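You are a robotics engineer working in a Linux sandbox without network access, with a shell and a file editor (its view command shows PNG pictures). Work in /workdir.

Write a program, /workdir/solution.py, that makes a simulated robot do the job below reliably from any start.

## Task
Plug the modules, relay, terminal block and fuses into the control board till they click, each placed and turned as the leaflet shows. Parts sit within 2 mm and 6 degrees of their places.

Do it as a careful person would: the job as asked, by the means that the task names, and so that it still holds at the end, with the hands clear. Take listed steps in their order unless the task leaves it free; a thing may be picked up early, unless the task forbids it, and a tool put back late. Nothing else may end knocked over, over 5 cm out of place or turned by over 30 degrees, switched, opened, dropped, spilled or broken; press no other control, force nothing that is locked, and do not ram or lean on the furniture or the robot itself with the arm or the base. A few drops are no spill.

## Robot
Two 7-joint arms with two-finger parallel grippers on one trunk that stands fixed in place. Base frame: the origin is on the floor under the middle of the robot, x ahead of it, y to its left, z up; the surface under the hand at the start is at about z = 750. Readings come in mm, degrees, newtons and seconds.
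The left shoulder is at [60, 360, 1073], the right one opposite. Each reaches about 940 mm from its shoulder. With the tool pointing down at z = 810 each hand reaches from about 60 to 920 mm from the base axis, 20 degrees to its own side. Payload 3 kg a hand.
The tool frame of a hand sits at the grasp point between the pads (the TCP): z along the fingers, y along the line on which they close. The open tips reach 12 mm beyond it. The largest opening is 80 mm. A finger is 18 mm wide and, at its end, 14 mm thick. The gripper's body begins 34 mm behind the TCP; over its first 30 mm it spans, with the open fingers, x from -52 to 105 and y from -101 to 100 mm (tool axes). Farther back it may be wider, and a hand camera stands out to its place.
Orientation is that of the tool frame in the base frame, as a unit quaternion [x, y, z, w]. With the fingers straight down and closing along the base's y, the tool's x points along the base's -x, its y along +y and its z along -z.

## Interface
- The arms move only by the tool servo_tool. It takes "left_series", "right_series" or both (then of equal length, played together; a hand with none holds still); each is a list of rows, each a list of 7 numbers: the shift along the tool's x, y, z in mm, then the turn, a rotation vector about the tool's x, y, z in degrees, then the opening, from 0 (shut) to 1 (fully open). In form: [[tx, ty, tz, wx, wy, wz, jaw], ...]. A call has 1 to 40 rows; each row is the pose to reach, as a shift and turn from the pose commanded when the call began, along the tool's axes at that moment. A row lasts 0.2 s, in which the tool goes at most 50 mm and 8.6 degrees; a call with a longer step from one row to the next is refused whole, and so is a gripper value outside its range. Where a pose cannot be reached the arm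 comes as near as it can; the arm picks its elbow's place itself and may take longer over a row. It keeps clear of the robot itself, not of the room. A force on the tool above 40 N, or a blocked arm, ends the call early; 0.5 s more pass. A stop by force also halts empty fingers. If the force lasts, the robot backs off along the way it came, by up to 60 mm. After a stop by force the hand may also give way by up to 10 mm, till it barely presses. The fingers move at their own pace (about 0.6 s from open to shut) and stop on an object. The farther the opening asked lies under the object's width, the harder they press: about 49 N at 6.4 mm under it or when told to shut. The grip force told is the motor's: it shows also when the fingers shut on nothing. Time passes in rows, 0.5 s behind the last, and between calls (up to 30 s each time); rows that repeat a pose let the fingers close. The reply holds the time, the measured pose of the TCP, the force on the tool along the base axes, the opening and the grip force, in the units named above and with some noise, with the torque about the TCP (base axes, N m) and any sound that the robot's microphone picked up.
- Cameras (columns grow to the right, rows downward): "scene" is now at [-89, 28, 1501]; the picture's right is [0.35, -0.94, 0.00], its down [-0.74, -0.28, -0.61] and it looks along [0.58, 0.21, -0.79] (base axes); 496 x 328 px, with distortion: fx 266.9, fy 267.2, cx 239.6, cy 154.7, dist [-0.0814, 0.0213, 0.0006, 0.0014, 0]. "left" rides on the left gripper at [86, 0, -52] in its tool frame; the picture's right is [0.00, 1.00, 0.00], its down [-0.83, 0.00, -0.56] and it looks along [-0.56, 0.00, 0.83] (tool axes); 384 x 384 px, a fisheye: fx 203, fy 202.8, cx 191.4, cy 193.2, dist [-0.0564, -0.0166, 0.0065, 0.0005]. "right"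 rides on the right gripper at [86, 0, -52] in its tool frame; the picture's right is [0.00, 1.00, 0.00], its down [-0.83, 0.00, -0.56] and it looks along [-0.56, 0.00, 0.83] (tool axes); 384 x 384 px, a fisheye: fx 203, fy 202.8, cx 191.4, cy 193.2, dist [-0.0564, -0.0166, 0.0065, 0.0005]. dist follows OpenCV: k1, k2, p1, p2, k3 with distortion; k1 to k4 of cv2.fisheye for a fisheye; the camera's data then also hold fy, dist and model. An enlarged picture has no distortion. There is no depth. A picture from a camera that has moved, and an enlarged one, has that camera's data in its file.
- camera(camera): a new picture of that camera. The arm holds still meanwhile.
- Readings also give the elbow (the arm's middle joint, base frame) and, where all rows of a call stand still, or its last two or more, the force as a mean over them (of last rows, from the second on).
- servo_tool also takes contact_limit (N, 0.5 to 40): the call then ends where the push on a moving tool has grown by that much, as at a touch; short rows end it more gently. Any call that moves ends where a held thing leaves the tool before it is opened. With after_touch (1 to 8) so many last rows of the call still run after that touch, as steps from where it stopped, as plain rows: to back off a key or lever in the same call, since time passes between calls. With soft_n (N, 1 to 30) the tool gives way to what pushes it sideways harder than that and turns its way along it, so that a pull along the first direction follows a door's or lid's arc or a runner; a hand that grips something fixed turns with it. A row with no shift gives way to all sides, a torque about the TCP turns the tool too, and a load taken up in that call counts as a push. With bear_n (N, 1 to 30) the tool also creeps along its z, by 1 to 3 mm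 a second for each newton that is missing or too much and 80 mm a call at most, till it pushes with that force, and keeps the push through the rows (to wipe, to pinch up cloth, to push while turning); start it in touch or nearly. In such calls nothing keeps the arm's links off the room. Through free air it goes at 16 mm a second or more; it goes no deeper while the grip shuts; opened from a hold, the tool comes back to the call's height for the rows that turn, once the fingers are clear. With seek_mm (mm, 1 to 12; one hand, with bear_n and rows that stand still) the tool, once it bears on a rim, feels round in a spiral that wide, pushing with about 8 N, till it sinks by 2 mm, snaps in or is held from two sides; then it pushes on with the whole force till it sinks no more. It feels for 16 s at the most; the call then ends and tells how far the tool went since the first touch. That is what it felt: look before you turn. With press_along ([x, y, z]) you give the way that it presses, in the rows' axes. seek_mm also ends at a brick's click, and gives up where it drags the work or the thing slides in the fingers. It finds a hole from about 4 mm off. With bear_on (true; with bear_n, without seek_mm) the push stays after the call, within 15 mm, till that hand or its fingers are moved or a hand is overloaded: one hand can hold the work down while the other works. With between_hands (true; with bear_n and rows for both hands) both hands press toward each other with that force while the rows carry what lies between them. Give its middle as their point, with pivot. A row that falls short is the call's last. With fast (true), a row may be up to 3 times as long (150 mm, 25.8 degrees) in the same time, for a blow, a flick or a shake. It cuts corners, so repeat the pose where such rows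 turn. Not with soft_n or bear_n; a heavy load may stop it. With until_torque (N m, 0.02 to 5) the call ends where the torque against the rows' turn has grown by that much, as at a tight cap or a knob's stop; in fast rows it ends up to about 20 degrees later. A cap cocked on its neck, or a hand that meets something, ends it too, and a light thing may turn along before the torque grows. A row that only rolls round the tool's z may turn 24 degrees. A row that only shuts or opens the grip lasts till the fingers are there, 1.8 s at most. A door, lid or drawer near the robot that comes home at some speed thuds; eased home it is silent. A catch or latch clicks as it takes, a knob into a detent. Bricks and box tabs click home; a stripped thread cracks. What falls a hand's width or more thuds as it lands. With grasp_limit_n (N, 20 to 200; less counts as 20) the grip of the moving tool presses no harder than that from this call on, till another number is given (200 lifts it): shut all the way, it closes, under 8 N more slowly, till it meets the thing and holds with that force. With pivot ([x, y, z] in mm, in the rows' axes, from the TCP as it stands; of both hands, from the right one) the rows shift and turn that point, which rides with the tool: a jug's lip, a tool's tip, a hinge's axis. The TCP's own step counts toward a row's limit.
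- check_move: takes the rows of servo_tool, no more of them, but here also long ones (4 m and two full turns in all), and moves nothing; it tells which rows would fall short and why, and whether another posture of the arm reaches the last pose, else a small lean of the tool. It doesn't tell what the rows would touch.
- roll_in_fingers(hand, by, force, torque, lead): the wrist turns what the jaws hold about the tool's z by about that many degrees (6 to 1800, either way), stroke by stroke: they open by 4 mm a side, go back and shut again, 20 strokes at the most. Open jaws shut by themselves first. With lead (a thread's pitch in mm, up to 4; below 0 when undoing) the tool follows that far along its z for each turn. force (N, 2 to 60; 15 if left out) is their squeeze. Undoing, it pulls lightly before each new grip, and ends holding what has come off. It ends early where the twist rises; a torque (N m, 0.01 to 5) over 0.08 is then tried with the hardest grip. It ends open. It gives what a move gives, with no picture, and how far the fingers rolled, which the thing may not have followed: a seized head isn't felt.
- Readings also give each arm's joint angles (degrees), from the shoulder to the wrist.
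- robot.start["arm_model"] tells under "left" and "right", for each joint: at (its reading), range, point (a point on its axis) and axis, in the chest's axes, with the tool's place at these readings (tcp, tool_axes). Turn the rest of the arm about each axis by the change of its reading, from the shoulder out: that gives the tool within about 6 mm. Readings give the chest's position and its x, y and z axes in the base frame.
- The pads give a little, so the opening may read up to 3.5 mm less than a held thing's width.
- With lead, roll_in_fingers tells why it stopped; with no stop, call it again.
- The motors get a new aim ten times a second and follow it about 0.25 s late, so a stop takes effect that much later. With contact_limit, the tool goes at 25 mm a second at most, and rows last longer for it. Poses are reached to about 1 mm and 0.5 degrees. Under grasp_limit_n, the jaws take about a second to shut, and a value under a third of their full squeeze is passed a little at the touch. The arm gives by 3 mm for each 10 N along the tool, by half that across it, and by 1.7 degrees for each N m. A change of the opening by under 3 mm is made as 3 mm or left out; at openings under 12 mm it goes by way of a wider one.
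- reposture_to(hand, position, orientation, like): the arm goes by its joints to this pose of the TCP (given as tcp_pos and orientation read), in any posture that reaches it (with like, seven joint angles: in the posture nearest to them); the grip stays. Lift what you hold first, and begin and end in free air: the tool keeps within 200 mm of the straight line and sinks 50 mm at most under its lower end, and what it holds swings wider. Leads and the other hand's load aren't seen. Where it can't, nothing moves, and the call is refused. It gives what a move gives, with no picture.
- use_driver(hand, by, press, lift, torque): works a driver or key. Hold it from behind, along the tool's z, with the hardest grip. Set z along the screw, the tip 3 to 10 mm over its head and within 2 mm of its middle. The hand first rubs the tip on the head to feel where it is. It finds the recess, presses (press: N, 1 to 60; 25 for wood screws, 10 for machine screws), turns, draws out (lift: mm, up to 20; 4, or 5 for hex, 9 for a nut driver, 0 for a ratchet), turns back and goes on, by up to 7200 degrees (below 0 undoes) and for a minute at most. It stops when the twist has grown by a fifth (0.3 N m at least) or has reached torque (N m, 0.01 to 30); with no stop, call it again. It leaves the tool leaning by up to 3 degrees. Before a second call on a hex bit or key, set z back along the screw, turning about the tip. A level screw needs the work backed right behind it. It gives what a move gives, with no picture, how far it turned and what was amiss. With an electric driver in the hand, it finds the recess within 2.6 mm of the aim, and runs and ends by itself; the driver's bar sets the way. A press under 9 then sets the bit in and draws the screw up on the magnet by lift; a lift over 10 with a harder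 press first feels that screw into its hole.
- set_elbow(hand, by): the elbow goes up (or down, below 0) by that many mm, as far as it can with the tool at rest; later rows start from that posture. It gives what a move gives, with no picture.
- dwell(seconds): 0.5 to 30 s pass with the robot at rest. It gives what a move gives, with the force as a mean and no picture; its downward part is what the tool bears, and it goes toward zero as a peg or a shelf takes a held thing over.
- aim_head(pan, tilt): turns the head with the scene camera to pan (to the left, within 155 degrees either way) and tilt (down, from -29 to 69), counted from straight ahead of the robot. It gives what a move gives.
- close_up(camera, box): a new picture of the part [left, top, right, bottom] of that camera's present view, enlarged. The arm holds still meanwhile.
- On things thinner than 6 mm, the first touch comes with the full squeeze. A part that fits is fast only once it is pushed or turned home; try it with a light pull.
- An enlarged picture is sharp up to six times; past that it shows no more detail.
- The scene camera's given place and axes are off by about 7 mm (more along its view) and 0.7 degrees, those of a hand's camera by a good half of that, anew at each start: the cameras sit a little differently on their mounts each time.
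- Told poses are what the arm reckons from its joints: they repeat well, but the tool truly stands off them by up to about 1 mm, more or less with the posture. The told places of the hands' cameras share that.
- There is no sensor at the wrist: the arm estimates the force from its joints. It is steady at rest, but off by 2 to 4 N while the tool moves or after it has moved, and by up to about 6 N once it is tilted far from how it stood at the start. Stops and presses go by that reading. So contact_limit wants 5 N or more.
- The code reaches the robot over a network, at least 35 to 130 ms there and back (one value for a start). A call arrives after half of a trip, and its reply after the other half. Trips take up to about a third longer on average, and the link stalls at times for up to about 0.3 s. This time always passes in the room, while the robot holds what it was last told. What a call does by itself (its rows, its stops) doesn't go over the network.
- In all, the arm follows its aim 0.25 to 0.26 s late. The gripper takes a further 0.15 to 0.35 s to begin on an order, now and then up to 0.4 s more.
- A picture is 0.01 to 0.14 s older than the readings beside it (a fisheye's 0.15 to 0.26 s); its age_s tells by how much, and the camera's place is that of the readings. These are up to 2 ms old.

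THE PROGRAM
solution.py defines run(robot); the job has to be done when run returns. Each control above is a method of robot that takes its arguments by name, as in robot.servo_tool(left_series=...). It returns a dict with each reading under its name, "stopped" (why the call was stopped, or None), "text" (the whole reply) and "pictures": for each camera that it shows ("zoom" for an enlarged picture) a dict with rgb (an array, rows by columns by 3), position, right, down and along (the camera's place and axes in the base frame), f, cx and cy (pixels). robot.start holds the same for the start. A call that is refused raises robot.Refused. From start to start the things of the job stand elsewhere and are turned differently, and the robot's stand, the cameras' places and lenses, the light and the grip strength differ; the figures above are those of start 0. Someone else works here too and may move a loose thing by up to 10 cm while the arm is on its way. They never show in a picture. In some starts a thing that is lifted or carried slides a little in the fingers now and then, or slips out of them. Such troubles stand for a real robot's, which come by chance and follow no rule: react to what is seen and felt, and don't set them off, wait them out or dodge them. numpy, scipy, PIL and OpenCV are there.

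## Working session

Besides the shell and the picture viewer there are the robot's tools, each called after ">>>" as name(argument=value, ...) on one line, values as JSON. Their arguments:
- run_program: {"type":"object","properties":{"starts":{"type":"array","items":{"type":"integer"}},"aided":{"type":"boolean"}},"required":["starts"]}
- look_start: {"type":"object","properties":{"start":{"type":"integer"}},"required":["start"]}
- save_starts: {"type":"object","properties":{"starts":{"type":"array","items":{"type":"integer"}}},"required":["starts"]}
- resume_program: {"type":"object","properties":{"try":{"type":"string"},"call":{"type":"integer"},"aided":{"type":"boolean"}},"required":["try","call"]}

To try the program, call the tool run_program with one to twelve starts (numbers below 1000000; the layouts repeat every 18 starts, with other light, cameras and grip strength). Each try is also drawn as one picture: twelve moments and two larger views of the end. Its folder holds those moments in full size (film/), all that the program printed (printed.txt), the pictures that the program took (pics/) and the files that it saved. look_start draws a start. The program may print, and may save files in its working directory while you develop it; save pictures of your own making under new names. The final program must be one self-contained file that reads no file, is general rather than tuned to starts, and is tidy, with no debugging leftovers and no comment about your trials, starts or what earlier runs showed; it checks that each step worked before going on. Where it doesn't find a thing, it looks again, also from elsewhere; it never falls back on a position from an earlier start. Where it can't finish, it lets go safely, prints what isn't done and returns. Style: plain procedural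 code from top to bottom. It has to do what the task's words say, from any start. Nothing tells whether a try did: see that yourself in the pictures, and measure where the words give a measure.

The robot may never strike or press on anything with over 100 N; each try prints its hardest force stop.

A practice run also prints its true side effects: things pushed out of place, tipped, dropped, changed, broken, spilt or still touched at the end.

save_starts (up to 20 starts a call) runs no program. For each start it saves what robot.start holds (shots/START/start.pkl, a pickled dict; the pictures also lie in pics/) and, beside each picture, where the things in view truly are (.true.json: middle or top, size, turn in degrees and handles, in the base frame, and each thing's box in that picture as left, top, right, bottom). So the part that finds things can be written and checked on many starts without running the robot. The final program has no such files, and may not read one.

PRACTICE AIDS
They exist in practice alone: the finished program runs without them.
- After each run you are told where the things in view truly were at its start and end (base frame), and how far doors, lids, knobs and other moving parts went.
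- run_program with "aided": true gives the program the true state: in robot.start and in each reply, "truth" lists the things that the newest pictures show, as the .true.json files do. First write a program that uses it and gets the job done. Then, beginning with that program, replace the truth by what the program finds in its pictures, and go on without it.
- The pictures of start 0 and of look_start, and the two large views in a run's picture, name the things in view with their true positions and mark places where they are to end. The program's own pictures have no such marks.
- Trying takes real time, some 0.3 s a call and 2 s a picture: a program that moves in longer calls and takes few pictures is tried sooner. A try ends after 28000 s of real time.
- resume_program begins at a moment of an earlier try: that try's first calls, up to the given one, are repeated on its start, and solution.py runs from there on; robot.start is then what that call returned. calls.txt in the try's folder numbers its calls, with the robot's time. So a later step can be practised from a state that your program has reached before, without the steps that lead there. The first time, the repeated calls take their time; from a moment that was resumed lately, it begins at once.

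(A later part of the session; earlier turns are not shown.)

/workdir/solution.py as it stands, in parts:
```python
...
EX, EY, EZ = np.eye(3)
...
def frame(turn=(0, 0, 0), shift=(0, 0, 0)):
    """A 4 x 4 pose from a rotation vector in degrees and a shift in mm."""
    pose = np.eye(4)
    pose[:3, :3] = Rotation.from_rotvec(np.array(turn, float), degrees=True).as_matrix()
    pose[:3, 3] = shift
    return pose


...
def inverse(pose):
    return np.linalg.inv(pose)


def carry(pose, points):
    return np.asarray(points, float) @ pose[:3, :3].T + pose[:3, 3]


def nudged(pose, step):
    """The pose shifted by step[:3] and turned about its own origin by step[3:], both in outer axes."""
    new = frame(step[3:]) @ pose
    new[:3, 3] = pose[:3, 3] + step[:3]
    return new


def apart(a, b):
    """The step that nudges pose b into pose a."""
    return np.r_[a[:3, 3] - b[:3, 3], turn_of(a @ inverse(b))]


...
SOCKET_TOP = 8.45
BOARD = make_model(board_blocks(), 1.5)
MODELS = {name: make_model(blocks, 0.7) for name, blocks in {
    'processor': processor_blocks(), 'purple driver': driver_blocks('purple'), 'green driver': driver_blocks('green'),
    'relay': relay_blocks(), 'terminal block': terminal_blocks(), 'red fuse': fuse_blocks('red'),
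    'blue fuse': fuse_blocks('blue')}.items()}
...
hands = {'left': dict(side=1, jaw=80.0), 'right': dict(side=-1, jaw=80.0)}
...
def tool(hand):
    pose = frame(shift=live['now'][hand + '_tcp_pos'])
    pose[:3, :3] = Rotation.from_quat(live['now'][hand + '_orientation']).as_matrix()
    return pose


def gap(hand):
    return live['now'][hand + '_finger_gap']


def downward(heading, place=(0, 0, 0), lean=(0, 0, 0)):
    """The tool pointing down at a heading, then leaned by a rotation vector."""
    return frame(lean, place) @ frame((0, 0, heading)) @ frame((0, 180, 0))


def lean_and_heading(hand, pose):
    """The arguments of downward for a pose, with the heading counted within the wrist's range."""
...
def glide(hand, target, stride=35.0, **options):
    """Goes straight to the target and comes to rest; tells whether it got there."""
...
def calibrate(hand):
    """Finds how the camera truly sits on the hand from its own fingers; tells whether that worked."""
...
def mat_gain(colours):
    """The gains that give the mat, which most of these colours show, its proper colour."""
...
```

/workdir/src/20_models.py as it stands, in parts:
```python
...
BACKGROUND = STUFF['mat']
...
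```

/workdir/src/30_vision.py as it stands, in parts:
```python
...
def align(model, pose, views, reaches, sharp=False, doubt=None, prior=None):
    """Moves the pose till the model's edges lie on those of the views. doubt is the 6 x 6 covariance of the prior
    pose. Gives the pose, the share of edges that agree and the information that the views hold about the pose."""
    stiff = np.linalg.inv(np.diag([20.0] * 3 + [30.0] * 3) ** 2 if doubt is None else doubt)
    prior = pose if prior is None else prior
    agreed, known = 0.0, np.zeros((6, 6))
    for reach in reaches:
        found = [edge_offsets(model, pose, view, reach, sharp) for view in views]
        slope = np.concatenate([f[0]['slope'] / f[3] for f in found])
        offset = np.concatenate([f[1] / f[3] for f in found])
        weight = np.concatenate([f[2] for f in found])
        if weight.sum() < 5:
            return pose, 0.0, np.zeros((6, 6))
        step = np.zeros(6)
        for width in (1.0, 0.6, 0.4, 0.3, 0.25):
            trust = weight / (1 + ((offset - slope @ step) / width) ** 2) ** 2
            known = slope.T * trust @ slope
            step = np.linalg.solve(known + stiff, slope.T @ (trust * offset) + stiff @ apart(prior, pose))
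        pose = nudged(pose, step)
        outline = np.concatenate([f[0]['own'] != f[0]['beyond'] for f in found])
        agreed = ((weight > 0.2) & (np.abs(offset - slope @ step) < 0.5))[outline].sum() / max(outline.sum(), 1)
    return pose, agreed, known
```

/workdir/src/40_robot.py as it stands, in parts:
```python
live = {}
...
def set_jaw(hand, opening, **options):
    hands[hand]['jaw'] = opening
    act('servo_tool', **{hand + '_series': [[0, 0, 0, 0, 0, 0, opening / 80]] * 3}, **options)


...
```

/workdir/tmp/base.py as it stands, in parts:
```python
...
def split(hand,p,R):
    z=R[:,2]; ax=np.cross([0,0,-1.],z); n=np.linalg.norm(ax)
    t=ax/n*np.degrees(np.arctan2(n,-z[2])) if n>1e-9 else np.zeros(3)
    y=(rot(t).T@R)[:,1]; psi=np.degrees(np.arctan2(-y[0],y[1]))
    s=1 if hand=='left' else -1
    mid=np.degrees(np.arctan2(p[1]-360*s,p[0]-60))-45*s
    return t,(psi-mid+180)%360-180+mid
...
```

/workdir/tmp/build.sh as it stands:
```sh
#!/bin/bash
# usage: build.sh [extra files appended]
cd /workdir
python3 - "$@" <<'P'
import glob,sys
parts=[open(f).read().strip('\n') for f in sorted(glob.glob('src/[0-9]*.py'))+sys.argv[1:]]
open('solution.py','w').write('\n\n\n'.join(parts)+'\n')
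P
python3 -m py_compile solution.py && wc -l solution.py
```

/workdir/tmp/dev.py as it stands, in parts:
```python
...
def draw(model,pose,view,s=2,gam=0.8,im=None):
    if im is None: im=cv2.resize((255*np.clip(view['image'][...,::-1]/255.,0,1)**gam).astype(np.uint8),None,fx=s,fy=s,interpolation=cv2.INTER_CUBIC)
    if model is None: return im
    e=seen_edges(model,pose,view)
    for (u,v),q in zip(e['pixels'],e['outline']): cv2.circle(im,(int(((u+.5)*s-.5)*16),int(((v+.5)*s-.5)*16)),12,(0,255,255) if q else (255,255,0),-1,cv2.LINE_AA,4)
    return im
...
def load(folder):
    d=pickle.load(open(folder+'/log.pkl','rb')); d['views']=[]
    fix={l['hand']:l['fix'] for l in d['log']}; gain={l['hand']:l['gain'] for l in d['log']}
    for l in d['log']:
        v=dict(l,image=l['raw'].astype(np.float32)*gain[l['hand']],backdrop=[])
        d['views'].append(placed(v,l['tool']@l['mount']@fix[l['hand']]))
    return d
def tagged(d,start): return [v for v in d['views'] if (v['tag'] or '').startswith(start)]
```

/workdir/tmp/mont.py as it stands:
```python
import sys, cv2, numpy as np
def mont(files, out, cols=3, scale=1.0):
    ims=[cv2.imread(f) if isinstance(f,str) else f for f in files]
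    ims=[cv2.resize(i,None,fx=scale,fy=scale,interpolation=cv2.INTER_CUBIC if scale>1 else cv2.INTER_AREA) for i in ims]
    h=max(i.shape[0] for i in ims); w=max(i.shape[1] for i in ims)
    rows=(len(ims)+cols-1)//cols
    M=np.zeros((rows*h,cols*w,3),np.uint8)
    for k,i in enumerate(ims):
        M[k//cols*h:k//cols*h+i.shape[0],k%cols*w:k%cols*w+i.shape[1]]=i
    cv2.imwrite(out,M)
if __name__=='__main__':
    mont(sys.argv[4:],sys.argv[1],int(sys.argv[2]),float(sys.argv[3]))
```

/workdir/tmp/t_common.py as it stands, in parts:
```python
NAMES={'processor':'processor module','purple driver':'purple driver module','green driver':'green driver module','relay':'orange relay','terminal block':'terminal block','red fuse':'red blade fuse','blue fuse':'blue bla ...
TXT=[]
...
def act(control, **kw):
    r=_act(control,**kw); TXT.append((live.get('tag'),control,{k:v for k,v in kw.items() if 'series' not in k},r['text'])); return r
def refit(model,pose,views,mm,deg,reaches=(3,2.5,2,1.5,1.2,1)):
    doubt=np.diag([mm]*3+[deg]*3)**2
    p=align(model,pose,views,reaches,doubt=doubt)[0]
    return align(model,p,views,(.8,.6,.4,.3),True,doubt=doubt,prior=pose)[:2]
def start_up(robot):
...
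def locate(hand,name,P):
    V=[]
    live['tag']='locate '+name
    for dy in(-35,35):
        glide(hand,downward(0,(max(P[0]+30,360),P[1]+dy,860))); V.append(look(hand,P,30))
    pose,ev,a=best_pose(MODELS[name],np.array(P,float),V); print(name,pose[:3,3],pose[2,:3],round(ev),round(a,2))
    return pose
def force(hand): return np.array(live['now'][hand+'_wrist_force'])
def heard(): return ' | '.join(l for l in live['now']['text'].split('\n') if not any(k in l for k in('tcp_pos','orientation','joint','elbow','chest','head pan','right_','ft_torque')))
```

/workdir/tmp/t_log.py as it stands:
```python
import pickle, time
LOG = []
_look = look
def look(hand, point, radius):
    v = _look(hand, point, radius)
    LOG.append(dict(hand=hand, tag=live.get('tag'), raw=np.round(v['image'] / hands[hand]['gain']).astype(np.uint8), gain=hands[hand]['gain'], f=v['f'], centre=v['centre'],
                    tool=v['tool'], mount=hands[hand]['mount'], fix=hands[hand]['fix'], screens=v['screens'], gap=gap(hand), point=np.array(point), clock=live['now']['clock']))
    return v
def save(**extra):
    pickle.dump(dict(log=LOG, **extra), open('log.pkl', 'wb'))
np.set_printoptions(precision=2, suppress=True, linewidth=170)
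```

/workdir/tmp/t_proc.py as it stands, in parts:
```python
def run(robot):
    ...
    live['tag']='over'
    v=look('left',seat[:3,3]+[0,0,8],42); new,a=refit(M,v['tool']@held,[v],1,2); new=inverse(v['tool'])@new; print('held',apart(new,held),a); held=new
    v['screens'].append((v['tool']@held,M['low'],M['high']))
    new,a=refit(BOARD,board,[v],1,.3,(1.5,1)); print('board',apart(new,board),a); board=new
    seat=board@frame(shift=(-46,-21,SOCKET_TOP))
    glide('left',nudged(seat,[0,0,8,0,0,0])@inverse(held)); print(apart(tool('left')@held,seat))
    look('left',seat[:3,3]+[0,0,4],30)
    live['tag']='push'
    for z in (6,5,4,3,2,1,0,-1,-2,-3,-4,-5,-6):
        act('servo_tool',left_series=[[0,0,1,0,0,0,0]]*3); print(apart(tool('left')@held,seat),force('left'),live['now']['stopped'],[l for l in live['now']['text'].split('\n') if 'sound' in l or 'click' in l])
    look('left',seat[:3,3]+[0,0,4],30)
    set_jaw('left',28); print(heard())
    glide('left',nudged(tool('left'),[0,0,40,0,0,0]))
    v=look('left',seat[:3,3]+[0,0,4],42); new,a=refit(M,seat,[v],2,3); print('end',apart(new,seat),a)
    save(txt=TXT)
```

>>> run_program(starts=[0], aided=true)

```text
start 0: the program ran to its end; ended at 54 s after 42 calls; force stops 0; side effects: none; picture: runs/010_start0/film.png
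truly, at the start (base frame, mm): purple driver module middle [532.0, 488.0, 759.0], turned 51.0 degrees; purple driver module middle [444.0, 463.0, 759.0], turned -137.0 degrees; purple driver module middle [339.0, 136.0, 759.0], turned 132.0 degrees; green driver module middle [384.0, 377.0, 759.0], turned 56.0 degrees; processor module middle [349.0, 195.0, 760.0], turned 10.0 degrees; red blade fuse middle [401.0, 147.0, 754.0], turned 13.0 degrees; blue blade fuse middle [542.0, 162.0, 759.0], turned -171.0 degrees; orange relay middle [334.0, 270.0, 760.0], turned 79.0 degrees; terminal block middle [556.0, 218.0, 762.0], turned -66.0 degrees; glue bottle cap middle [470.0, -120.0, 901.0], turned -90.0 degrees; glue bottle middle [470.0, -120.0, 821.0], turned -90.0 degrees; parts holder middle [496.0, 133.0, 759.0], turned -96.0 degrees; desk lamp middle [851.0, -150.0, 978.0], turned -60.0 degrees; control board leaflet middle [746.0, 334.0, 885.0], turned -107.0 degrees
truly, at the end (base frame, mm): purple driver module middle [532.0, 488.0, 759.0], turned 51.0 degrees; purple driver module middle [444.0, 463.0, 759.0], turned -137.0 degrees; purple driver module middle [339.0, 136.0, 759.0], turned 132.0 degrees; green driver module middle [384.0, 377.0, 759.0], turned 56.0 degrees; processor module middle [471.0, 373.0, 780.0], turned -90.0 degrees; red blade fuse middle [401.0, 147.0, 754.0], turned 13.0 degrees; blue blade fuse middle [542.0, 162.0, 759.0], turned -171.0 degrees; orange relay middle [334.0, 270.0, 760.0], turned 79.0 degrees; terminal block middle [556.0, 218.0, 762.0], turned -66.0 degrees; glue bottle cap middle [470.0, -120.0, 901.0], turned -90.0 degrees; glue bottle middle [470.0, -120.0, 821.0], turned -90.0 degrees; parts holder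 middle [496.0, 133.0, 759.0], turned -96.0 degrees; control board leaflet middle [746.0, 334.0, 885.0], turned -107.0 degrees
cal False [0. 0. 0. 0. 0. 0.]
board [491.01 330.28 776.24] [  0.25  -0.54 -89.89] 0.9092409240924092
processor [342.82 196.88 765.47] [0.01 0.   1.  ] 710 0.76
left hand would fall short: row 2 (row 2: the arm is stretched; short by 197.0 mm and 0.0 degrees; no clear posture reaches the last pose from here)
pre [-0.4  -0.56  0.36  0.06 -0.13 -0.08] 0.143646408839779
clock: 21.7 | left_wrist_force: [-0.8, -0.4, 0.7] | left_finger_gap: 30.0 | left_gripper_force: 0.1
clock: 23.3 | left_wrist_force: [-0.7, -0.1, 0.0] | left_mean force: [-0.73, 0.03, -0.14] | left_finger_gap: 10.7 | left_gripper_force: 49.1
clock: 24.5 | left_wrist_force: [1.3, -2.3, -1.0] | left_finger_gap: 10.7 | left_gripper_force: 48.7
held [ 0.32  0.51 -0.01  0.62 -0.47  0.89] 0.2974683544303797
held [ 0.46 -0.03 -0.24 -0.51  0.26 -0.43] 0.22388059701492538
board [-0.73  0.41  0.52  0.05 -0.    0.05] 0.056338028169014086
[0.85 0.16 8.17 0.03 0.25 0.15]
[0.75 0.06 7.17 0.03 0.25 0.15] [-0.1 -1.2  2.3] None []
[1.15 0.16 6.17 0.03 0.25 0.15] [-0.7 -1.   1.9] None []
[0.75 0.26 5.17 0.03 0.25 0.15] [ 0.5 -0.8  1.8] None []
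[1.05 0.16 4.17 0.03 0.25 0.15] [ 1.5 -1.8  1. ] None []
[0.85 0.06 3.07 0.03 0.25 0.15] [ 1.2 -1.6  0.4] None []
[0.95 0.06 2.07 0.03 0.25 0.15] [-0.2 -3.1 -0.6] None []
[0.75 0.16 1.17 0.03 0.25 0.15] [ 0.6 -1.7  0.7] None []
[0.87 0.18 1.17 0.12 0.16 0.15] [ 0.2 -1.9  3.6] None []
[0.89 0.3  1.17 0.2  0.08 0.31] [-0.9 -2.   6.4] None []
[0.88 0.2  1.17 0.2  0.08 0.15] [-1.8 -1.8  9.4] None []
[0.99 0.2  1.17 0.2  0.08 0.31] [-2.5 -2.  12. ] None []
[0.99 0.2  1.17 0.2  0.08 0.31] [-3.4 -2.  14.7] None []
[0.99 0.24 1.16 0.36 0.09 0.31] [-4.2 -2.1 17.6] None []
clock: 52.5 | left_wrist_force: [1.1, -0.9, 0.3] | left_mean force: [1.04, -0.82, 0.38] | left_finger_gap: 27.8 | left_gripper_force: 0.0
end [ 0.31 -1.72  1.74  0.17  0.42  0.02] 0.41304347826086957
```

```bash
cd /workdir && python3 - <<'E'
s=open('src/30_vision.py').read()
s=s.replace("""        outline = np.concatenate([f[0]['own'] != f[0]['beyond'] for f in found])
        agreed = ((weight > 0.2) & (np.abs(offset - slope @ step) < 0.5))[outline].sum() / max(outline.sum(), 1)
""","""        counted = np.concatenate([(f[0]['own'] != f[0]['beyond']) | (f[0]['own'] == BACKGROUND) for f in found])
        agreed = ((weight > 0.2) & (np.abs(offset - slope @ step) < 0.5))[counted].sum() / max(counted.sum(), 1)
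""")
open('src/30_vision.py','w').write(s)
s=open('tmp/t_proc.py').read()
s=s.replace("(6,5,4,3,2,1,0,-1,-2,-3,-4,-5,-6)","range(22)").replace("[l for l in live['now']['text'].split('\\n') if 'sound' in l or 'click' in l])","set(live['now'])-set(robot.start)-{'left_mean force'})\n        if live['now']['stopped']: print(heard()); break")
s=s.replace("    set_jaw('left',28)","    act('servo_tool',left_series=[[0,0,-0.3*force('left')[2],0,0,0,0]]*3); print(heard())\n    set_jaw('left',28)")
open('tmp/t_proc.py','w').write(s)
E
tmp/build.sh tmp/t_log.py tmp/t_common.py tmp/t_proc.py
```

```text
680 solution.py
```

>>> run_program(starts=[0], aided=true)

```text
start 0: the program ran to its end; ended at 65 s after 52 calls; force stops 1, the hardest at 44 N; side effects: none; picture: runs/011_start0/film.png
truly, at the start (base frame, mm): purple driver module middle [532.0, 488.0, 759.0], turned 51.0 degrees; purple driver module middle [444.0, 463.0, 759.0], turned -137.0 degrees; purple driver module middle [339.0, 136.0, 759.0], turned 132.0 degrees; green driver module middle [384.0, 377.0, 759.0], turned 56.0 degrees; processor module middle [349.0, 195.0, 760.0], turned 10.0 degrees; red blade fuse middle [401.0, 147.0, 754.0], turned 13.0 degrees; blue blade fuse middle [542.0, 162.0, 759.0], turned -171.0 degrees; orange relay middle [334.0, 270.0, 760.0], turned 79.0 degrees; terminal block middle [556.0, 218.0, 762.0], turned -66.0 degrees; glue bottle cap middle [470.0, -120.0, 901.0], turned -90.0 degrees; glue bottle middle [470.0, -120.0, 821.0], turned -90.0 degrees; parts holder middle [496.0, 133.0, 759.0], turned -96.0 degrees; desk lamp middle [851.0, -150.0, 978.0], turned -60.0 degrees; control board leaflet middle [746.0, 334.0, 885.0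], turned -107.0 degrees
truly, at the end (base frame, mm): purple driver module middle [532.0, 488.0, 759.0], turned 51.0 degrees; purple driver module middle [444.0, 463.0, 759.0], turned -137.0 degrees; purple driver module middle [339.0, 136.0, 759.0], turned 132.0 degrees; green driver module middle [384.0, 377.0, 759.0], turned 56.0 degrees; processor module middle [475.0, 377.0, 780.0], turned -90.0 degrees; red blade fuse middle [401.0, 147.0, 754.0], turned 13.0 degrees; blue blade fuse middle [542.0, 162.0, 759.0], turned -171.0 degrees; orange relay middle [334.0, 270.0, 760.0], turned 79.0 degrees; terminal block middle [556.0, 218.0, 762.0], turned -66.0 degrees; glue bottle cap middle [470.0, -120.0, 901.0], turned -90.0 degrees; glue bottle middle [470.0, -120.0, 821.0], turned -90.0 degrees; parts holder middle [496.0, 133.0, 759.0], turned -96.0 degrees; control board leaflet middle [746.0, 334.0, 885.0], turned -107.0 degrees
, "left joints allow a turn about the tool's z of", 'heard'}
[-0.5  -0.26  0.46  0.01  0.06 -0.18] [-10.3  -0.2  13.4] None {'right_mean force', "left joints allow a turn about the tool's z of"}
[-0.5  -0.29  0.46 -0.15  0.06 -0.18] [-10.   -2.1  16.5] None {'right_mean force', "left joints allow a turn about the tool's z of"}
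[-0.5  -0.26  0.36  0.01  0.06 -0.18] [-10.3  -2.1  18.1] None {'right_mean force', "left joints allow a turn about the tool's z of"}
[-0.5  -0.26  0.26  0.01  0.06 -0.18] [-11.1  -2.3  20.7] None {'right_mean force', "left joints allow a turn about the tool's z of"}
[-0.5  -0.26  0.26  0.01  0.06 -0.18] [-13.5   0.2  24.3] None {'right_mean force', "left joints allow a turn about the tool's z of"}
[-0.48 -0.28  0.26 -0.07 -0.02 -0.18] [-14.3   0.   26.9] None {'right_mean force', "left joints allow a turn about the tool's z of"}
[-0.48 -0.28  0.16 -0.07 -0.02 -0.18] [-15.1   0.2  29.7] None {'right_mean force', "left joints allow a turn about the tool's z of"}
[-0.48 -0.28  0.16 -0.07 -0.02 -0.18] [-15.9   0.   32. ] None {'right_mean force', "left joints allow a turn about the tool's z of"}
[-0.4  -0.22  0.06  0.17  0.07 -0.02] [-16.8  -1.1  33.9] None {'right_mean force', "left joints allow a turn about the tool's z of"}
[-0.4  -0.22  0.06  0.17  0.07 -0.02] [-17.6  -1.2  36.5] None {'right_mean force', "left joints allow a turn about the tool's z of"}
[-0.54 -0.22  0.06  0.17  0.23 -0.02] [-2.  -3.1  0.5] stopped in row 3 (left hand): the force on the tool passed its limit at 44 N (the readings are from after the stop); the commanded pose is now the measured one {'right_mean force', 'stops so far', "left joints allow a turn about the tool's z of", 'stopped in row 3 (left hand)'}
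clock: 60.7 | left_wrist_force: [-2.0, -3.1, 0.5] | left_mean force: [-18.51, -1.07, 38.87] | left_finger_gap: 17.0 | left_gripper_force: 49.6 | stops so far: 1, the hardest at 44 N | stopped in row 3 (left hand): the force on the tool passed its limit at 44 N (the readings are from after the stop); the commanded pose is now the measured one
clock: 61.9 | left_wrist_force: [-3.5, -2.9, 3.1] | left_mean force: [-3.55, -2.85, 3.07] | left_finger_gap: 17.0 | left_gripper_force: 49.3 | stops so far: 1, the hardest at 44 N
clock: 63.7 | left_wrist_force: [-0.4, -0.5, -0.4] | left_mean force: [-0.39, -0.62, -0.3] | left_finger_gap: 28.1 | left_gripper_force: 0.1 | stops so far: 1, the hardest at 44 N
end [-0.85 -0.76  1.4  -0.38  0.65 -0.26] 0.8070652173913043
```

```bash
cd /workdir && cut -c1-150 runs/011_start0/printed.txt | sed "s/{'right_mean.*//" | head -26; python3 - <<'E'
exec(open('/workdir/tmp/dev.py').read())
d=load('runs/011_start0')
for t in d['txt']:
    if 'heard' in t[3]: print([l for l in t[3].split('\n') if 'heard' in l])
mont([draw(None,None,v,s=1) for v in d['views'][1:]],'tmp/a.png',4)
E
```

```text
cal True [-1.95  1.66  9.92  0.13  0.12  0.28]
board [497.79 328.67 768.84] [  0.72  -0.36 -90.06] 0.8993399339933993
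processor [349.43 195.34 757.6 ] [0.   0.01 1.  ] 710 0.81
left hand would fall short: row 2 (row 2: the arm is stretched; short by 206.0 mm and 0.0 degrees; no clear posture reaches the last pose from here)
pre [-0.85 -0.55  0.12 -0.06 -0.35 -0.14] 0.5734072022160664
clock: 21.7 | left_wrist_force: [-1.1, 0.1, 0.5] | left_finger_gap: 30.0 | left_gripper_force: 0.1
clock: 23.1 | left_wrist_force: [-0.8, 0.2, 0.6] | left_mean force: [-0.99, 0.1, 0.64] | left_finger_gap: 17.0 | left_gripper_force: 48.9
clock: 24.3 | left_wrist_force: [1.0, -0.3, -0.8] | left_finger_gap: 17.0 | left_gripper_force: 48.6
held [ 0.15 -0.09 -0.12 -0.13 -1.15 -0.2 ] 0.6678700361010831
held [ 0.36  0.06 -0.2  -0.25  0.23 -0.12] 0.7896341463414634
board [-1.45  0.66  0.2  -0.11  0.39  0.06] 0.9791666666666666
[ 0.78 -0.46  9.36  0.01 -0.26  0.31]
[-0.48 -0.48  7.96 -0.07 -0.02 -0.18] [-2.5 -2.6  1.5] None 
[-0.58 -0.18  6.76 -0.07 -0.02 -0.18] [-2.3 -3.4  1.9] None 
[-0.48 -0.08  6.06 -0.07 -0.02 -0.18] [-2.6 -3.9  3. ] None 
[-0.58 -0.28  5.46 -0.07 -0.02 -0.18] [-2.3 -1.6  4.7] None 
[-0.5  -0.19  5.16 -0.15  0.06 -0.18] [-4.  -4.   6.8] None 
[-0.3  -0.39  4.56 -0.15  0.06 -0.18] [-4.9 -2.2  8.8] None 
[-0.37 -0.39  4.56 -0.15 -0.1  -0.18] [-3.2 -1.5  9.3] None 
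[-0.4  -0.19  3.76 -0.15  0.06 -0.18] [-6.8 -2.6 11.8] None 
[-0.4  -0.19  3.56 -0.15  0.06 -0.18] [-7.3 -2.5 13.4] None 
[-0.6  -0.09  2.66 -0.15  0.06 -0.18] [-8.4 -1.5 13.2] None 
[-0.28 -0.28  1.76 -0.07 -0.02 -0.18] [-8.8 -2.1 13.7] None 
[-0.5  -0.26  0.46  0.01  0.06 -0.18] [-10.3  -0.2  13.4] None 
[-0.5  -0.29  0.46 -0.15  0.06 -0.18] [-10.   -2.1  16.5] None 
[-0.5  -0.26  0.36  0.01  0.06 -0.18] [-10.3  -2.1  18.1] None 
['heard: snap']
```

View /workdir/tmp/a.png

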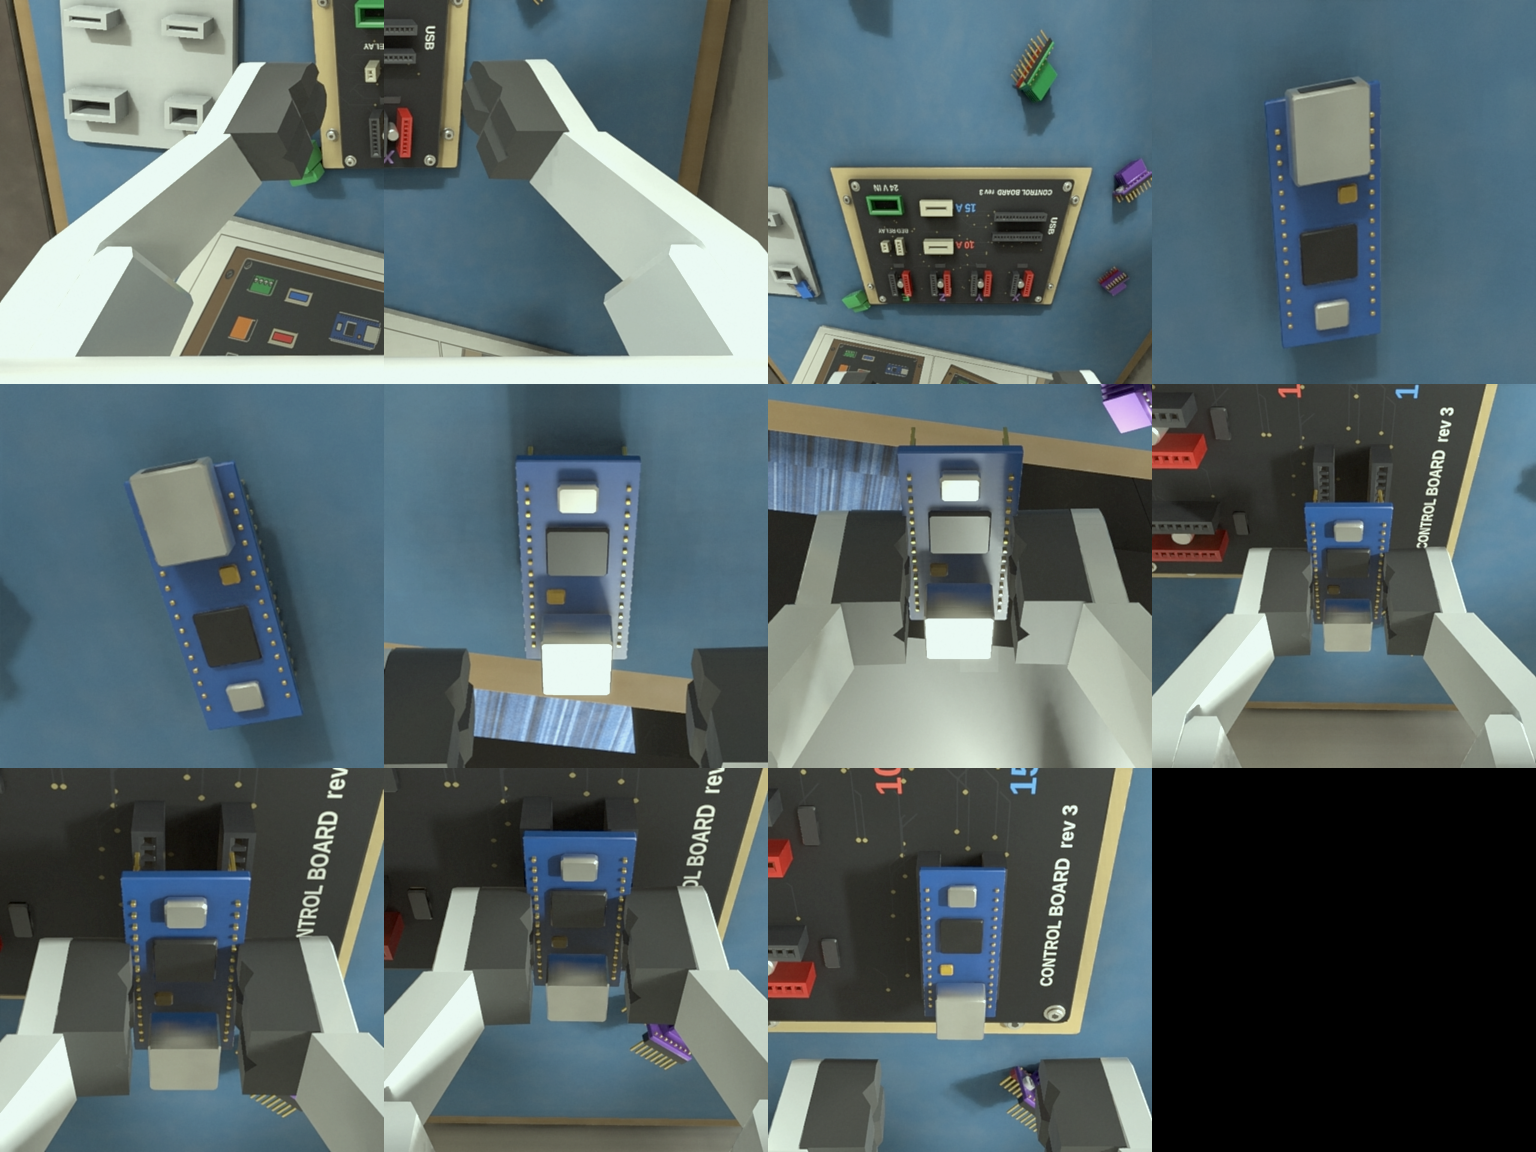

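```bash
cd /workdir
cat > tmp/t_hand.py <<'E'
G={'purple driver':dict(edge=5.5,tip=7.5,mid=(0,2.2),close=0,lean=10),'green driver':dict(edge=5.5,tip=7.5,mid=(0,2.2),close=0,lean=10),'relay':dict(edge=6,tip=8,mid=(0,0),close=1,lean=10),
   'terminal block':dict(edge=4.5,tip=6.5,mid=(0,0),close=1,lean=10),'red fuse':dict(edge=5,tip=6.5,mid=(0,0),close=1,lean=0),'blue fuse':dict(edge=5,tip=6.5,mid=(0,0),close=1,lean=0)}
def axes(x,z,p):
    T=frame(shift=p); T[:3,:3]=np.c_[x,np.cross(z,x),z]; return T
def one(robot,board,name,P,place,mode):
    M=MODELS[name]; g=G[name]; c=board[:3,3]
    pose=locate('left',name,P)
    glide('left',downward(0,(max(c[0]-100,380),c[1]+90,980)))
    k=np.abs(pose[2,:2]).argmax(); up=np.eye(3)[k]*np.sign(pose[2,k]); half=M['high'][:,k].max()
    def side(pose):
        grip=axes(-EZ,-up,up*(12-half+(0.3 if half<4 else 2.5))+EZ*(g['edge']-9))
        grip=grip@frame(shift=(-9,0,8))@frame((0,-g['lean'],0))@frame(shift=(9,0,-8))
        low=min(carry(pose@grip,[(x,y,12) for x in(-7.5,7.5) for y in(-20,20)])[:,2])
        return nudged(pose@grip,[0,0,max(0,c[2]-18+.6-low),0,0,0])
    T=side(pose); print('lean',lean_and_heading('right',T),T[:3,3])
    hands['right']['jaw']=34
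    glide('right',nudged(T,[0,0,110,0,0,0])); glide('right',nudged(T,[0,0,25,0,0,0]))
    live['tag']='pre '+name
    v=look('right',carry(pose,M['middle']),20); new,a=refit(M,pose,[v],1.5,1); print('pre',apart(new,pose),a); pose=new
    T=side(pose)
    glide('right',T,contact_limit=7); print('down',apart(tool('right'),T),force('right'),live['now']['stopped'])
    set_jaw('right',0); print('gap',gap('right'),force('right'))
    held=inverse(tool('right'))@pose
    glide('right',nudged(tool('right'),[0,0,80,0,0,0]))
    H=downward(90,(max(c[0]-130,330),c[1]-100,c[2]+65),(45,0,0))
    print('H',glide('right',H))
    live['tag']='given '+name
    v=look('right',carry(tool('right')@held,M['middle']),18); new,a=refit(M,v['tool']@held,[v],1,3); new=inverse(v['tool'])@new; print('held',apart(new,held),a); held=new
    pose=tool('right')@held
    grips=[downward(h,(*g['mid'],g['tip']+12)) for h in((90,-90) if g['close']==0 else (0,180))]
    grip=min(grips,key=lambda q:(pose@q)[0,0]); width=(M['high'][:,g['close']][M['high'][:,2]>g['tip']].max())*2
    hands['left']['jaw']=width+12
    back=frame(shift=(0,0,-22))
    print('L',glide('left',pose@grip@frame(shift=(0,0,-90))),glide('left',pose@grip@back),live['now']['left_joint angles'],live['now']['left_elbow'])
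    live['tag']='take '+name
    v=look('left',carry(pose,M['middle']),22); new,a=refit(M,pose,[v],1.5,1); print('take',apart(new,pose),a); pose=new
    glide('left',pose@grip,contact_limit=7); print('in',apart(tool('left'),pose@grip),force('left'),force('right'),live['now']['stopped'])
    v=look('left',carry(pose,M['middle']),22); new,a=refit(M,pose,[v],1,1); print('take2',apart(new,pose),a); pose=new
    look('right',carry(pose,M['middle']),50)
    set_jaw('left',0); print('gap',gap('left'),force('left'),force('right'))
    held=inverse(tool('left'))@pose
    set_jaw('right',34); glide('right',tool('right')@frame(shift=(0,0,-70))); glide('right',downward(60,(380,c[1]-380,980)))
    seat=board@frame(shift=(*place,SOCKET_TOP))
    glide('left',nudged(seat,[-60,0,80,0,0,0])@inverse(held))
    live['tag']='held '+name
    v=look('left',carry(tool('left')@held,M['middle']),18); new,a=refit(M,v['tool']@held,[v],1,2); new=inverse(v['tool'])@new; print('held',apart(new,held),a); held=new
    glide('left',nudged(seat,[0,0,40,0,0,0])@inverse(held))
    glide('left',nudged(seat,[0,0,16,0,0,0])@inverse(held))
    live['tag']='over '+name
    v=look('left',seat[:3,3]+[0,0,8],36); new,a=refit(M,v['tool']@held,[v],1,2); new=inverse(v['tool'])@new; print('held',apart(new,held),a); held=new
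    v['screens'].append((v['tool']@held,M['low'],M['high']))
    new,a=refit(BOARD,board,[v],1,.3,(1.5,1)); print('board',apart(new,board),a)
    seat=new@frame(shift=(*place,SOCKET_TOP))
    glide('left',nudged(seat,[0,0,9,0,0,0])@inverse(held)); print(apart(tool('left')@held,seat))
    look('left',seat[:3,3]+[0,0,8],22)
    live['tag']='push '+name
    t=live['now']['clock']
    act('servo_tool',left_series=[[0,0,0,0,0,0,0]]*10,bear_n=28,**mode); print(apart(tool('left')@held,seat),force('left'),round(live['now']['clock']-t,1),heard())
    look('left',seat[:3,3]+[0,0,8],22)
    set_jaw('left',width+8); print(apart(tool('left')@held,seat),force('left'))
    glide('left',nudged(tool('left'),[0,0,30,0,0,0]))
    live['tag']='end '+name
    v=look('left',seat[:3,3]+[0,0,4],36); new,a=refit(M,seat,[v],2,3); print('end',apart(new,seat),a)
    hands['left']['jaw']=80
    glide('left',nudged(tool('left'),[-60,0,60,0,0,0]))
def run(robot):
    board=start_up(robot); c=board[:3,3]
    glide('left',downward(0,(max(c[0]-100,380),c[1]+90,980)))
    glide('right',downward(0,(max(c[0]-100,380),c[1]-180,880),(0,25,0)))
    live['tag']='finger'; v=look('right',c+(-100,-100,0),120); hands['right']['gain']=mat_gain(v['image'].reshape(-1,3))
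    print('cal',calibrate('right'),apart(hands['right']['fix'],np.eye(4)))
    glide('right',downward(60,(380,c[1]-380,980)))
    try:
        for name,place,mode in JOBS:
            P=min((t['centre'] for t in robot.start['truth'] if t['name']==NAMES[name]),key=lambda p:p[1])
            print('=====',name); one(robot,board,name,P,place,mode)
    finally: save(txt=TXT)
JOBS=[('purple driver',(-57,30),dict(seek_mm=2)),('relay',(58,-6),dict(soft_n=3)),('red fuse',(19,-6),{})]
E
tmp/build.sh tmp/t_log.py tmp/t_common.py tmp/t_hand.py
```

```text
720 solution.py
```

>>> run_program(starts=[0], aided=true)

```text
start 0: the program ran to its end; ended at 164 s after 123 calls; force stops 1, the hardest at 40 N; side effects: none; picture: runs/012_start0/film.png
truly, at the start (base frame, mm): purple driver module middle [532.0, 488.0, 759.0], turned 51.0 degrees; purple driver module middle [444.0, 463.0, 759.0], turned -137.0 degrees; purple driver module middle [339.0, 136.0, 759.0], turned 132.0 degrees; green driver module middle [384.0, 377.0, 759.0], turned 56.0 degrees; processor module middle [349.0, 195.0, 760.0], turned 10.0 degrees; red blade fuse middle [401.0, 147.0, 754.0], turned 13.0 degrees; blue blade fuse middle [542.0, 162.0, 759.0], turned -171.0 degrees; orange relay middle [334.0, 270.0, 760.0], turned 79.0 degrees; terminal block middle [556.0, 218.0, 762.0], turned -66.0 degrees; glue bottle cap middle [470.0, -120.0, 901.0], turned -90.0 degrees; glue bottle middle [470.0, -120.0, 821.0], turned -90.0 degrees; parts holder middle [496.0, 133.0, 759.0], turned -96.0 degrees; desk lamp middle [851.0, -150.0, 978.0], turned -60.0 degrees; control board leaflet middle [746.0, 334.0, 885.0], turned -107.0 degrees
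truly, at the end (base frame, mm): purple driver module middle [532.0, 488.0, 759.0], turned 51.0 degrees; purple driver module middle [444.0, 463.0, 759.0], turned -137.0 degrees; purple driver module middle [393.0, 95.0, 759.0], turned 127.0 degrees; green driver module middle [384.0, 377.0, 759.0], turned 56.0 degrees; processor module middle [349.0, 195.0, 760.0], turned 10.0 degrees; red blade fuse middle [369.0, 139.0, 754.0], turned 91.0 degrees; orange relay middle [492.0, 270.0, 789.0], turned 90.0 degrees; terminal block middle [556.0, 218.0, 762.0], turned -66.0 degrees; glue bottle cap middle [470.0, -120.0, 901.0], turned -90.0 degrees; glue bottle middle [470.0, -120.0, 821.0], turned -90.0 degrees; parts holder middle [496.0, 133.0, 759.0], turned -96.0 degrees; control board leaflet middle [746.0, 334.0, 885.0], turned -107.0 degrees
0.2 ] [-0.3 -0.5  0.3] stopped in row 2 (right hand): the force on the tool changed by as much as was asked; the commanded pose now lies on the row's line, as far along as the tool got
gap 18.1 [-0.3 -0.2  0.3]
H True
held [-0.06 -0.49 -0.26 -1.49  0.76  0.  ] 0.5
L True True [39.4, 4.5, -46.6, 161.1, 74.4, 62.5, -71.2] [161.0, 355.0, 1384.1]
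take [-0.51 -1.58  1.58  0.22  0.25  0.24] 0.30708661417322836
in [ 0.08 -0.13  0.34  0.08 -0.19 -0.09] [0.2 0.  0.6] [-2.  -0.5 -1.5] None
take2 [-0.12 -0.36 -0.45  0.03 -0.02  0.06] 0.3253968253968254
gap 14.1 [ 0.5 -1.   1.1] [-2.1 -1.2 -1. ]
held [ 0.74  0.36  0.33 -1.13 -0.28 -0.74] 0.22935779816513763
held [-0.02 -0.12  0.71 -1.67  2.57  0.85] 0.35789473684210527
board [-1.32 -0.95  0.37 -0.07  0.11 -0.03] 0.9870689655172413
[ 0.64 -0.04  9.41  0.   -0.04 -0.31]
[ 1.71 -0.64  6.81  0.01 -1.01 -0.13] [ 1.   1.4 27.2] 2.7 clock: 107.5 | left_wrist_force: [1.0, 1.4, 27.2] | left_mean force: [-1.34, 0.64, 24.38] | left_finger_gap: 14.1 | left_gripper_force: 48.9 | stops so far: 1, the hardest at 40 N
[ 1.81 -0.74  6.91  0.01 -1.01 -0.13] [1.  0.5 0.1]
end [ 0.51 -0.97  0.32  0.25  1.02 -1.16] 0.17532467532467533
===== red fuse
red fuse [400.47 149.86 753.49] [-0.   -1.    0.05] 457 0.87
lean [ -3.01  -0.91   0.   -76.86] [399.41 154.25 763.28]
pre [0.48 0.53 0.84 0.17 0.09 0.36] 1.0
down [ 0.02 -0.05  0.89  0.13  0.2   0.14] [-1.2 -1.3  2.9] None
gap 17.0 [-0.2 -0.7  3.1]
H True
held [ 0.21  0.16  0.41  0.05 -0.11  0.04] 0.4375
L False False [37.6, -30.0, -51.9, 168.3, 10.6, 37.3, -17.5] [8.9, 481.1, 1371.9]
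take [ 0.21  1.6  -0.98 -0.26  0.17  0.18] 0.6388888888888888
in [ 9.24 81.64 72.99 14.52 -0.14  0.12] [ 0.3 -0.3  1.3] [-1.5 -0.5 -2. ] stopped in row 1 (left hand): the arm was blocked; the commanded pose is now the measured one
take2 [ 0.14  0.06  0.14  0.02 -0.2  -0.19] 0.7777777777777778
gap 0.0 [0.1 0.1 1.4] [-1.5 -0.3 -2. ]
held [ 0.15  0.37  0.14  0.12 -0.14  0.07] 0.3132530120481928
held [ 0.06  0.22 -0.04  0.6   0.08 -0.46] 0.3614457831325301
board [-0.84 -0.09  1.04 -0.08 -0.03 -0.12] 0.4698275862068966
[ 0.09 -1.11  8.74 -0.3  -0.18  0.45]
[ 13.61  -1.13 -37.74  -0.22  -0.09   0.47] [ 0.7 -1.8 -0.7] 2.6 clock: 160.1 | left_wrist_force: [0.7, -1.8, -0.7] | left_mean force: [0.26, -1.12, 1.12] | left_finger_gap: 0.0 | left_gripper_force: 34.7 | stops so far: 4, the hardest at 40 N
[ 13.69  -1.11 -37.66  -0.3   -0.18   0.45] [ 0.6 -1.4 -0.5]
end [-0.66 -0.06  0.03  0.02 -0.77 -0.03] 0.18072289156626506
```

```bash
cd /workdir && cut -c1-260 runs/012_start0/printed.txt | head -28; python3 - <<'E'
exec(open('/workdir/tmp/dev.py').read())
d=load('runs/012_start0')
for t in d['txt']:
    x=[l for l in t[3].split('\n') if 'heard' in l or 'stopped' in l or 'short' in l]
    if x: print(t[0],t[2],x)
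V=[v for v in d['views'] if ('purple' in (v['tag'] or '') or 'relay' in (v['tag'] or '')) and 'locate' not in v['tag']]
print([v['tag'] for v in V])
mont([draw(None,None,v,s=1) for v in V],'tmp/a.png',5,.8)
E
```

```text
cal True [-2.    1.75  9.97  0.18  0.11  0.27]
board [497.41 329.34 768.22] [  0.22  -0.18 -90.06] 0.8754125412541254
cal True [-2.62 -0.26 -0.04 -0.12  0.02 -0.21]
===== purple driver
purple driver [342.01 132.41 759.23] [ 0.98  0.04 -0.21] 418 0.6
lean [  0.15  -3.23   0.   132.52] [344.23 129.61 765.3 ]
pre [ 0.  0.  0.  0. -0. -0.] 0.0
down [-0.33 -0.61  0.8   0.01 -0.1   0.2 ] [-0.9 -0.2  1.8] stopped in row 2 (right hand): the force on the tool changed by as much as was asked; the commanded pose now lies on the row's line, as far along as the tool got
gap 0.0 [-0.8 -0.3  0.7]
H True
held [ 0. -0.  0. -0.  0.  0.] 0.0
L True True [9.6, 2.0, -16.1, 161.5, 73.1, 58.9, -70.5] [153.0, 367.0, 1385.8]
take [ 0.15 -0.11  0.08 -0.17  0.05  0.07] 0.15942028985507245
in [ 0.28 -0.39  0.21 -0.03 -0.2  -0.42] [ 1.4 -1.1  0.6] [-1.3  0.2 -1.9] None
take2 [ 0.05 -0.04  0.08  0.01 -0.09 -0.09] 0.08695652173913043
gap 0.0 [0.3 0.4 0.4] [-1.3  0.1 -1.8]
held [-0.31 -0.23 -0.34 -0.03  0.3   0.13] 0.08571428571428572
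held [-0.2   0.27 -0.07  0.11 -0.01  0.08] 0.2962962962962963
board [-0.31 -0.53  0.77 -0.19  0.09 -0.08] 0.8217821782178217
[-0.38  0.58  9.28  0.18  0.03  0.07]
[-0.26  3.54 -5.91 -0.28  0.26 -0.27] [ 0.2 -3.6  2. ] 6.1 clock: 61.1 | left_wrist_force: [0.2, -3.6, 2.0] | left_mean force: [-0.42, -1.54, 8.07] | left_finger_gap: 0.0 | left_gripper_force: 0.0 | the left tool went since the first touch: [0.1, 3.7, -0.1] | 
[-0.22  3.54 -5.92 -0.28  0.14 -0.27] [ 0.1 -3.4  0.8]
end [ 0.05  0.51 -0.53 -1.95  0.64 -0.04] 0.21450151057401812
===== relay
relay [330.95 269.82 757.13] [ 0.07 -1.   -0.05] 549 0.66
lean [ -5.26  -6.23   0.   -12.21] [327.12 271.03 764.96]
pre [ 0.44  0.39  1.38  0.51 -0.27 -0.37] 0.4507042253521127
down [-0.54 -0.3   2.31  0.01 -0.15  0.2 ] [-0.3 -0.5  0.3] stopped in row 2 (right hand): the force on the tool changed by as much as was asked; the commanded pose now lies on the row's line, as far along as the tool got
pre purple driver {'contact_limit': 7} ["stopped in row 2 (right hand): the force on the tool changed by as much as was asked; the commanded pose now lies on the row's line, as far along as the tool got"]
push purple driver {'bear_n': 28, 'seek_mm': 2} ['stopped in row 10 (left hand): the force on the tool passed its limit at 40 N (the readings are from after the stop); the commanded pose is now the measured one']
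locate relay {} ['right hand out of reach, approached as far as the arm can: row 10 (row 10: the arm would meet the other arm; short by 12.0 mm and 2.0 degrees)']
pre relay {'contact_limit': 7} ["stopped in row 2 (right hand): the force on the tool changed by as much as was asked; the commanded pose now lies on the row's line, as far along as the tool got"]
given red fuse {} ['stopped in row 6 (left hand): the arm was blocked (forearm on something outside); the commanded pose is now the measured one']
given red fuse {} ['stopped in row 3 (left hand): the arm was blocked; the commanded pose is now the measured one']
take red fuse {'contact_limit': 7} ['stopped in row 1 (left hand): the arm was blocked; the commanded pose is now the measured one']
['pre purple driver', 'given purple driver', 'take purple driver', 'take purple driver', 'take purple driver', 'held purple driver', 'over purple driver', 'over purple driver', 'push purple driver', 'end purple driver', 'pre relay', 'given relay', 'take relay', 'take relay', 'take relay', 'held relay', 'over relay', 'over relay', 'push relay', 'end relay']
```

View /workdir/tmp/a.png

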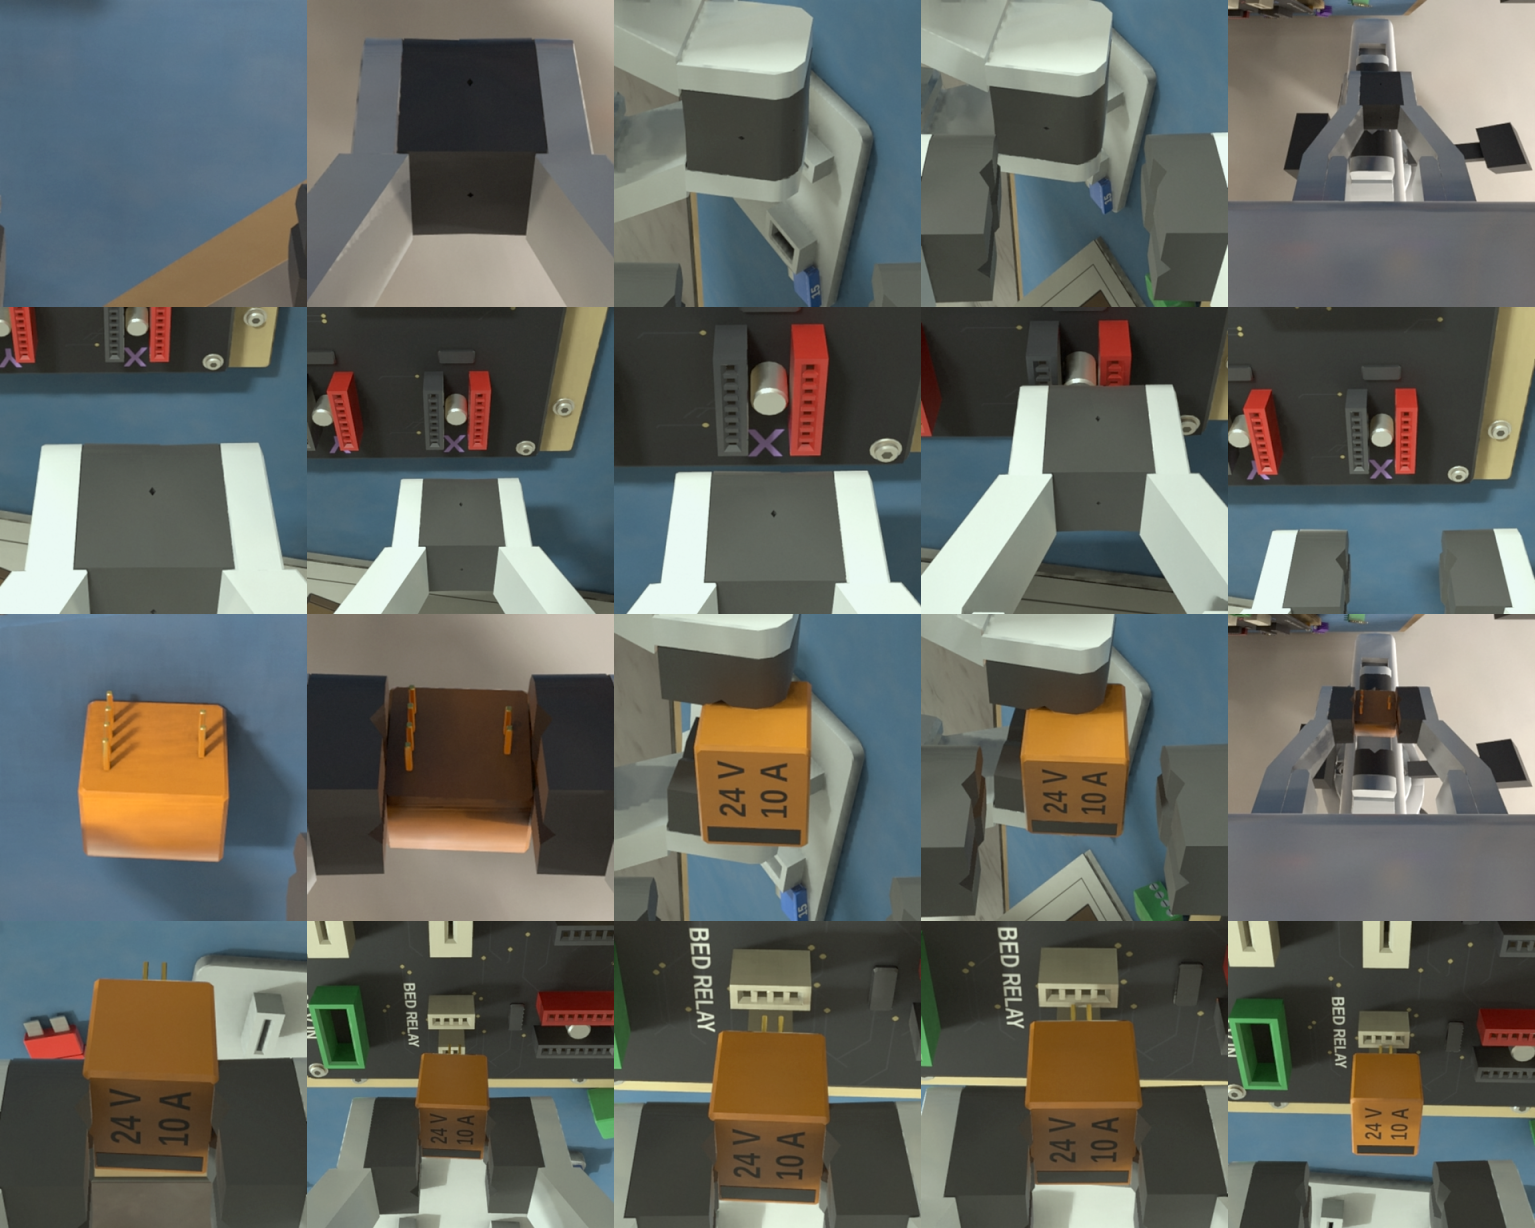

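View /workdir/runs/012_start0/film.png

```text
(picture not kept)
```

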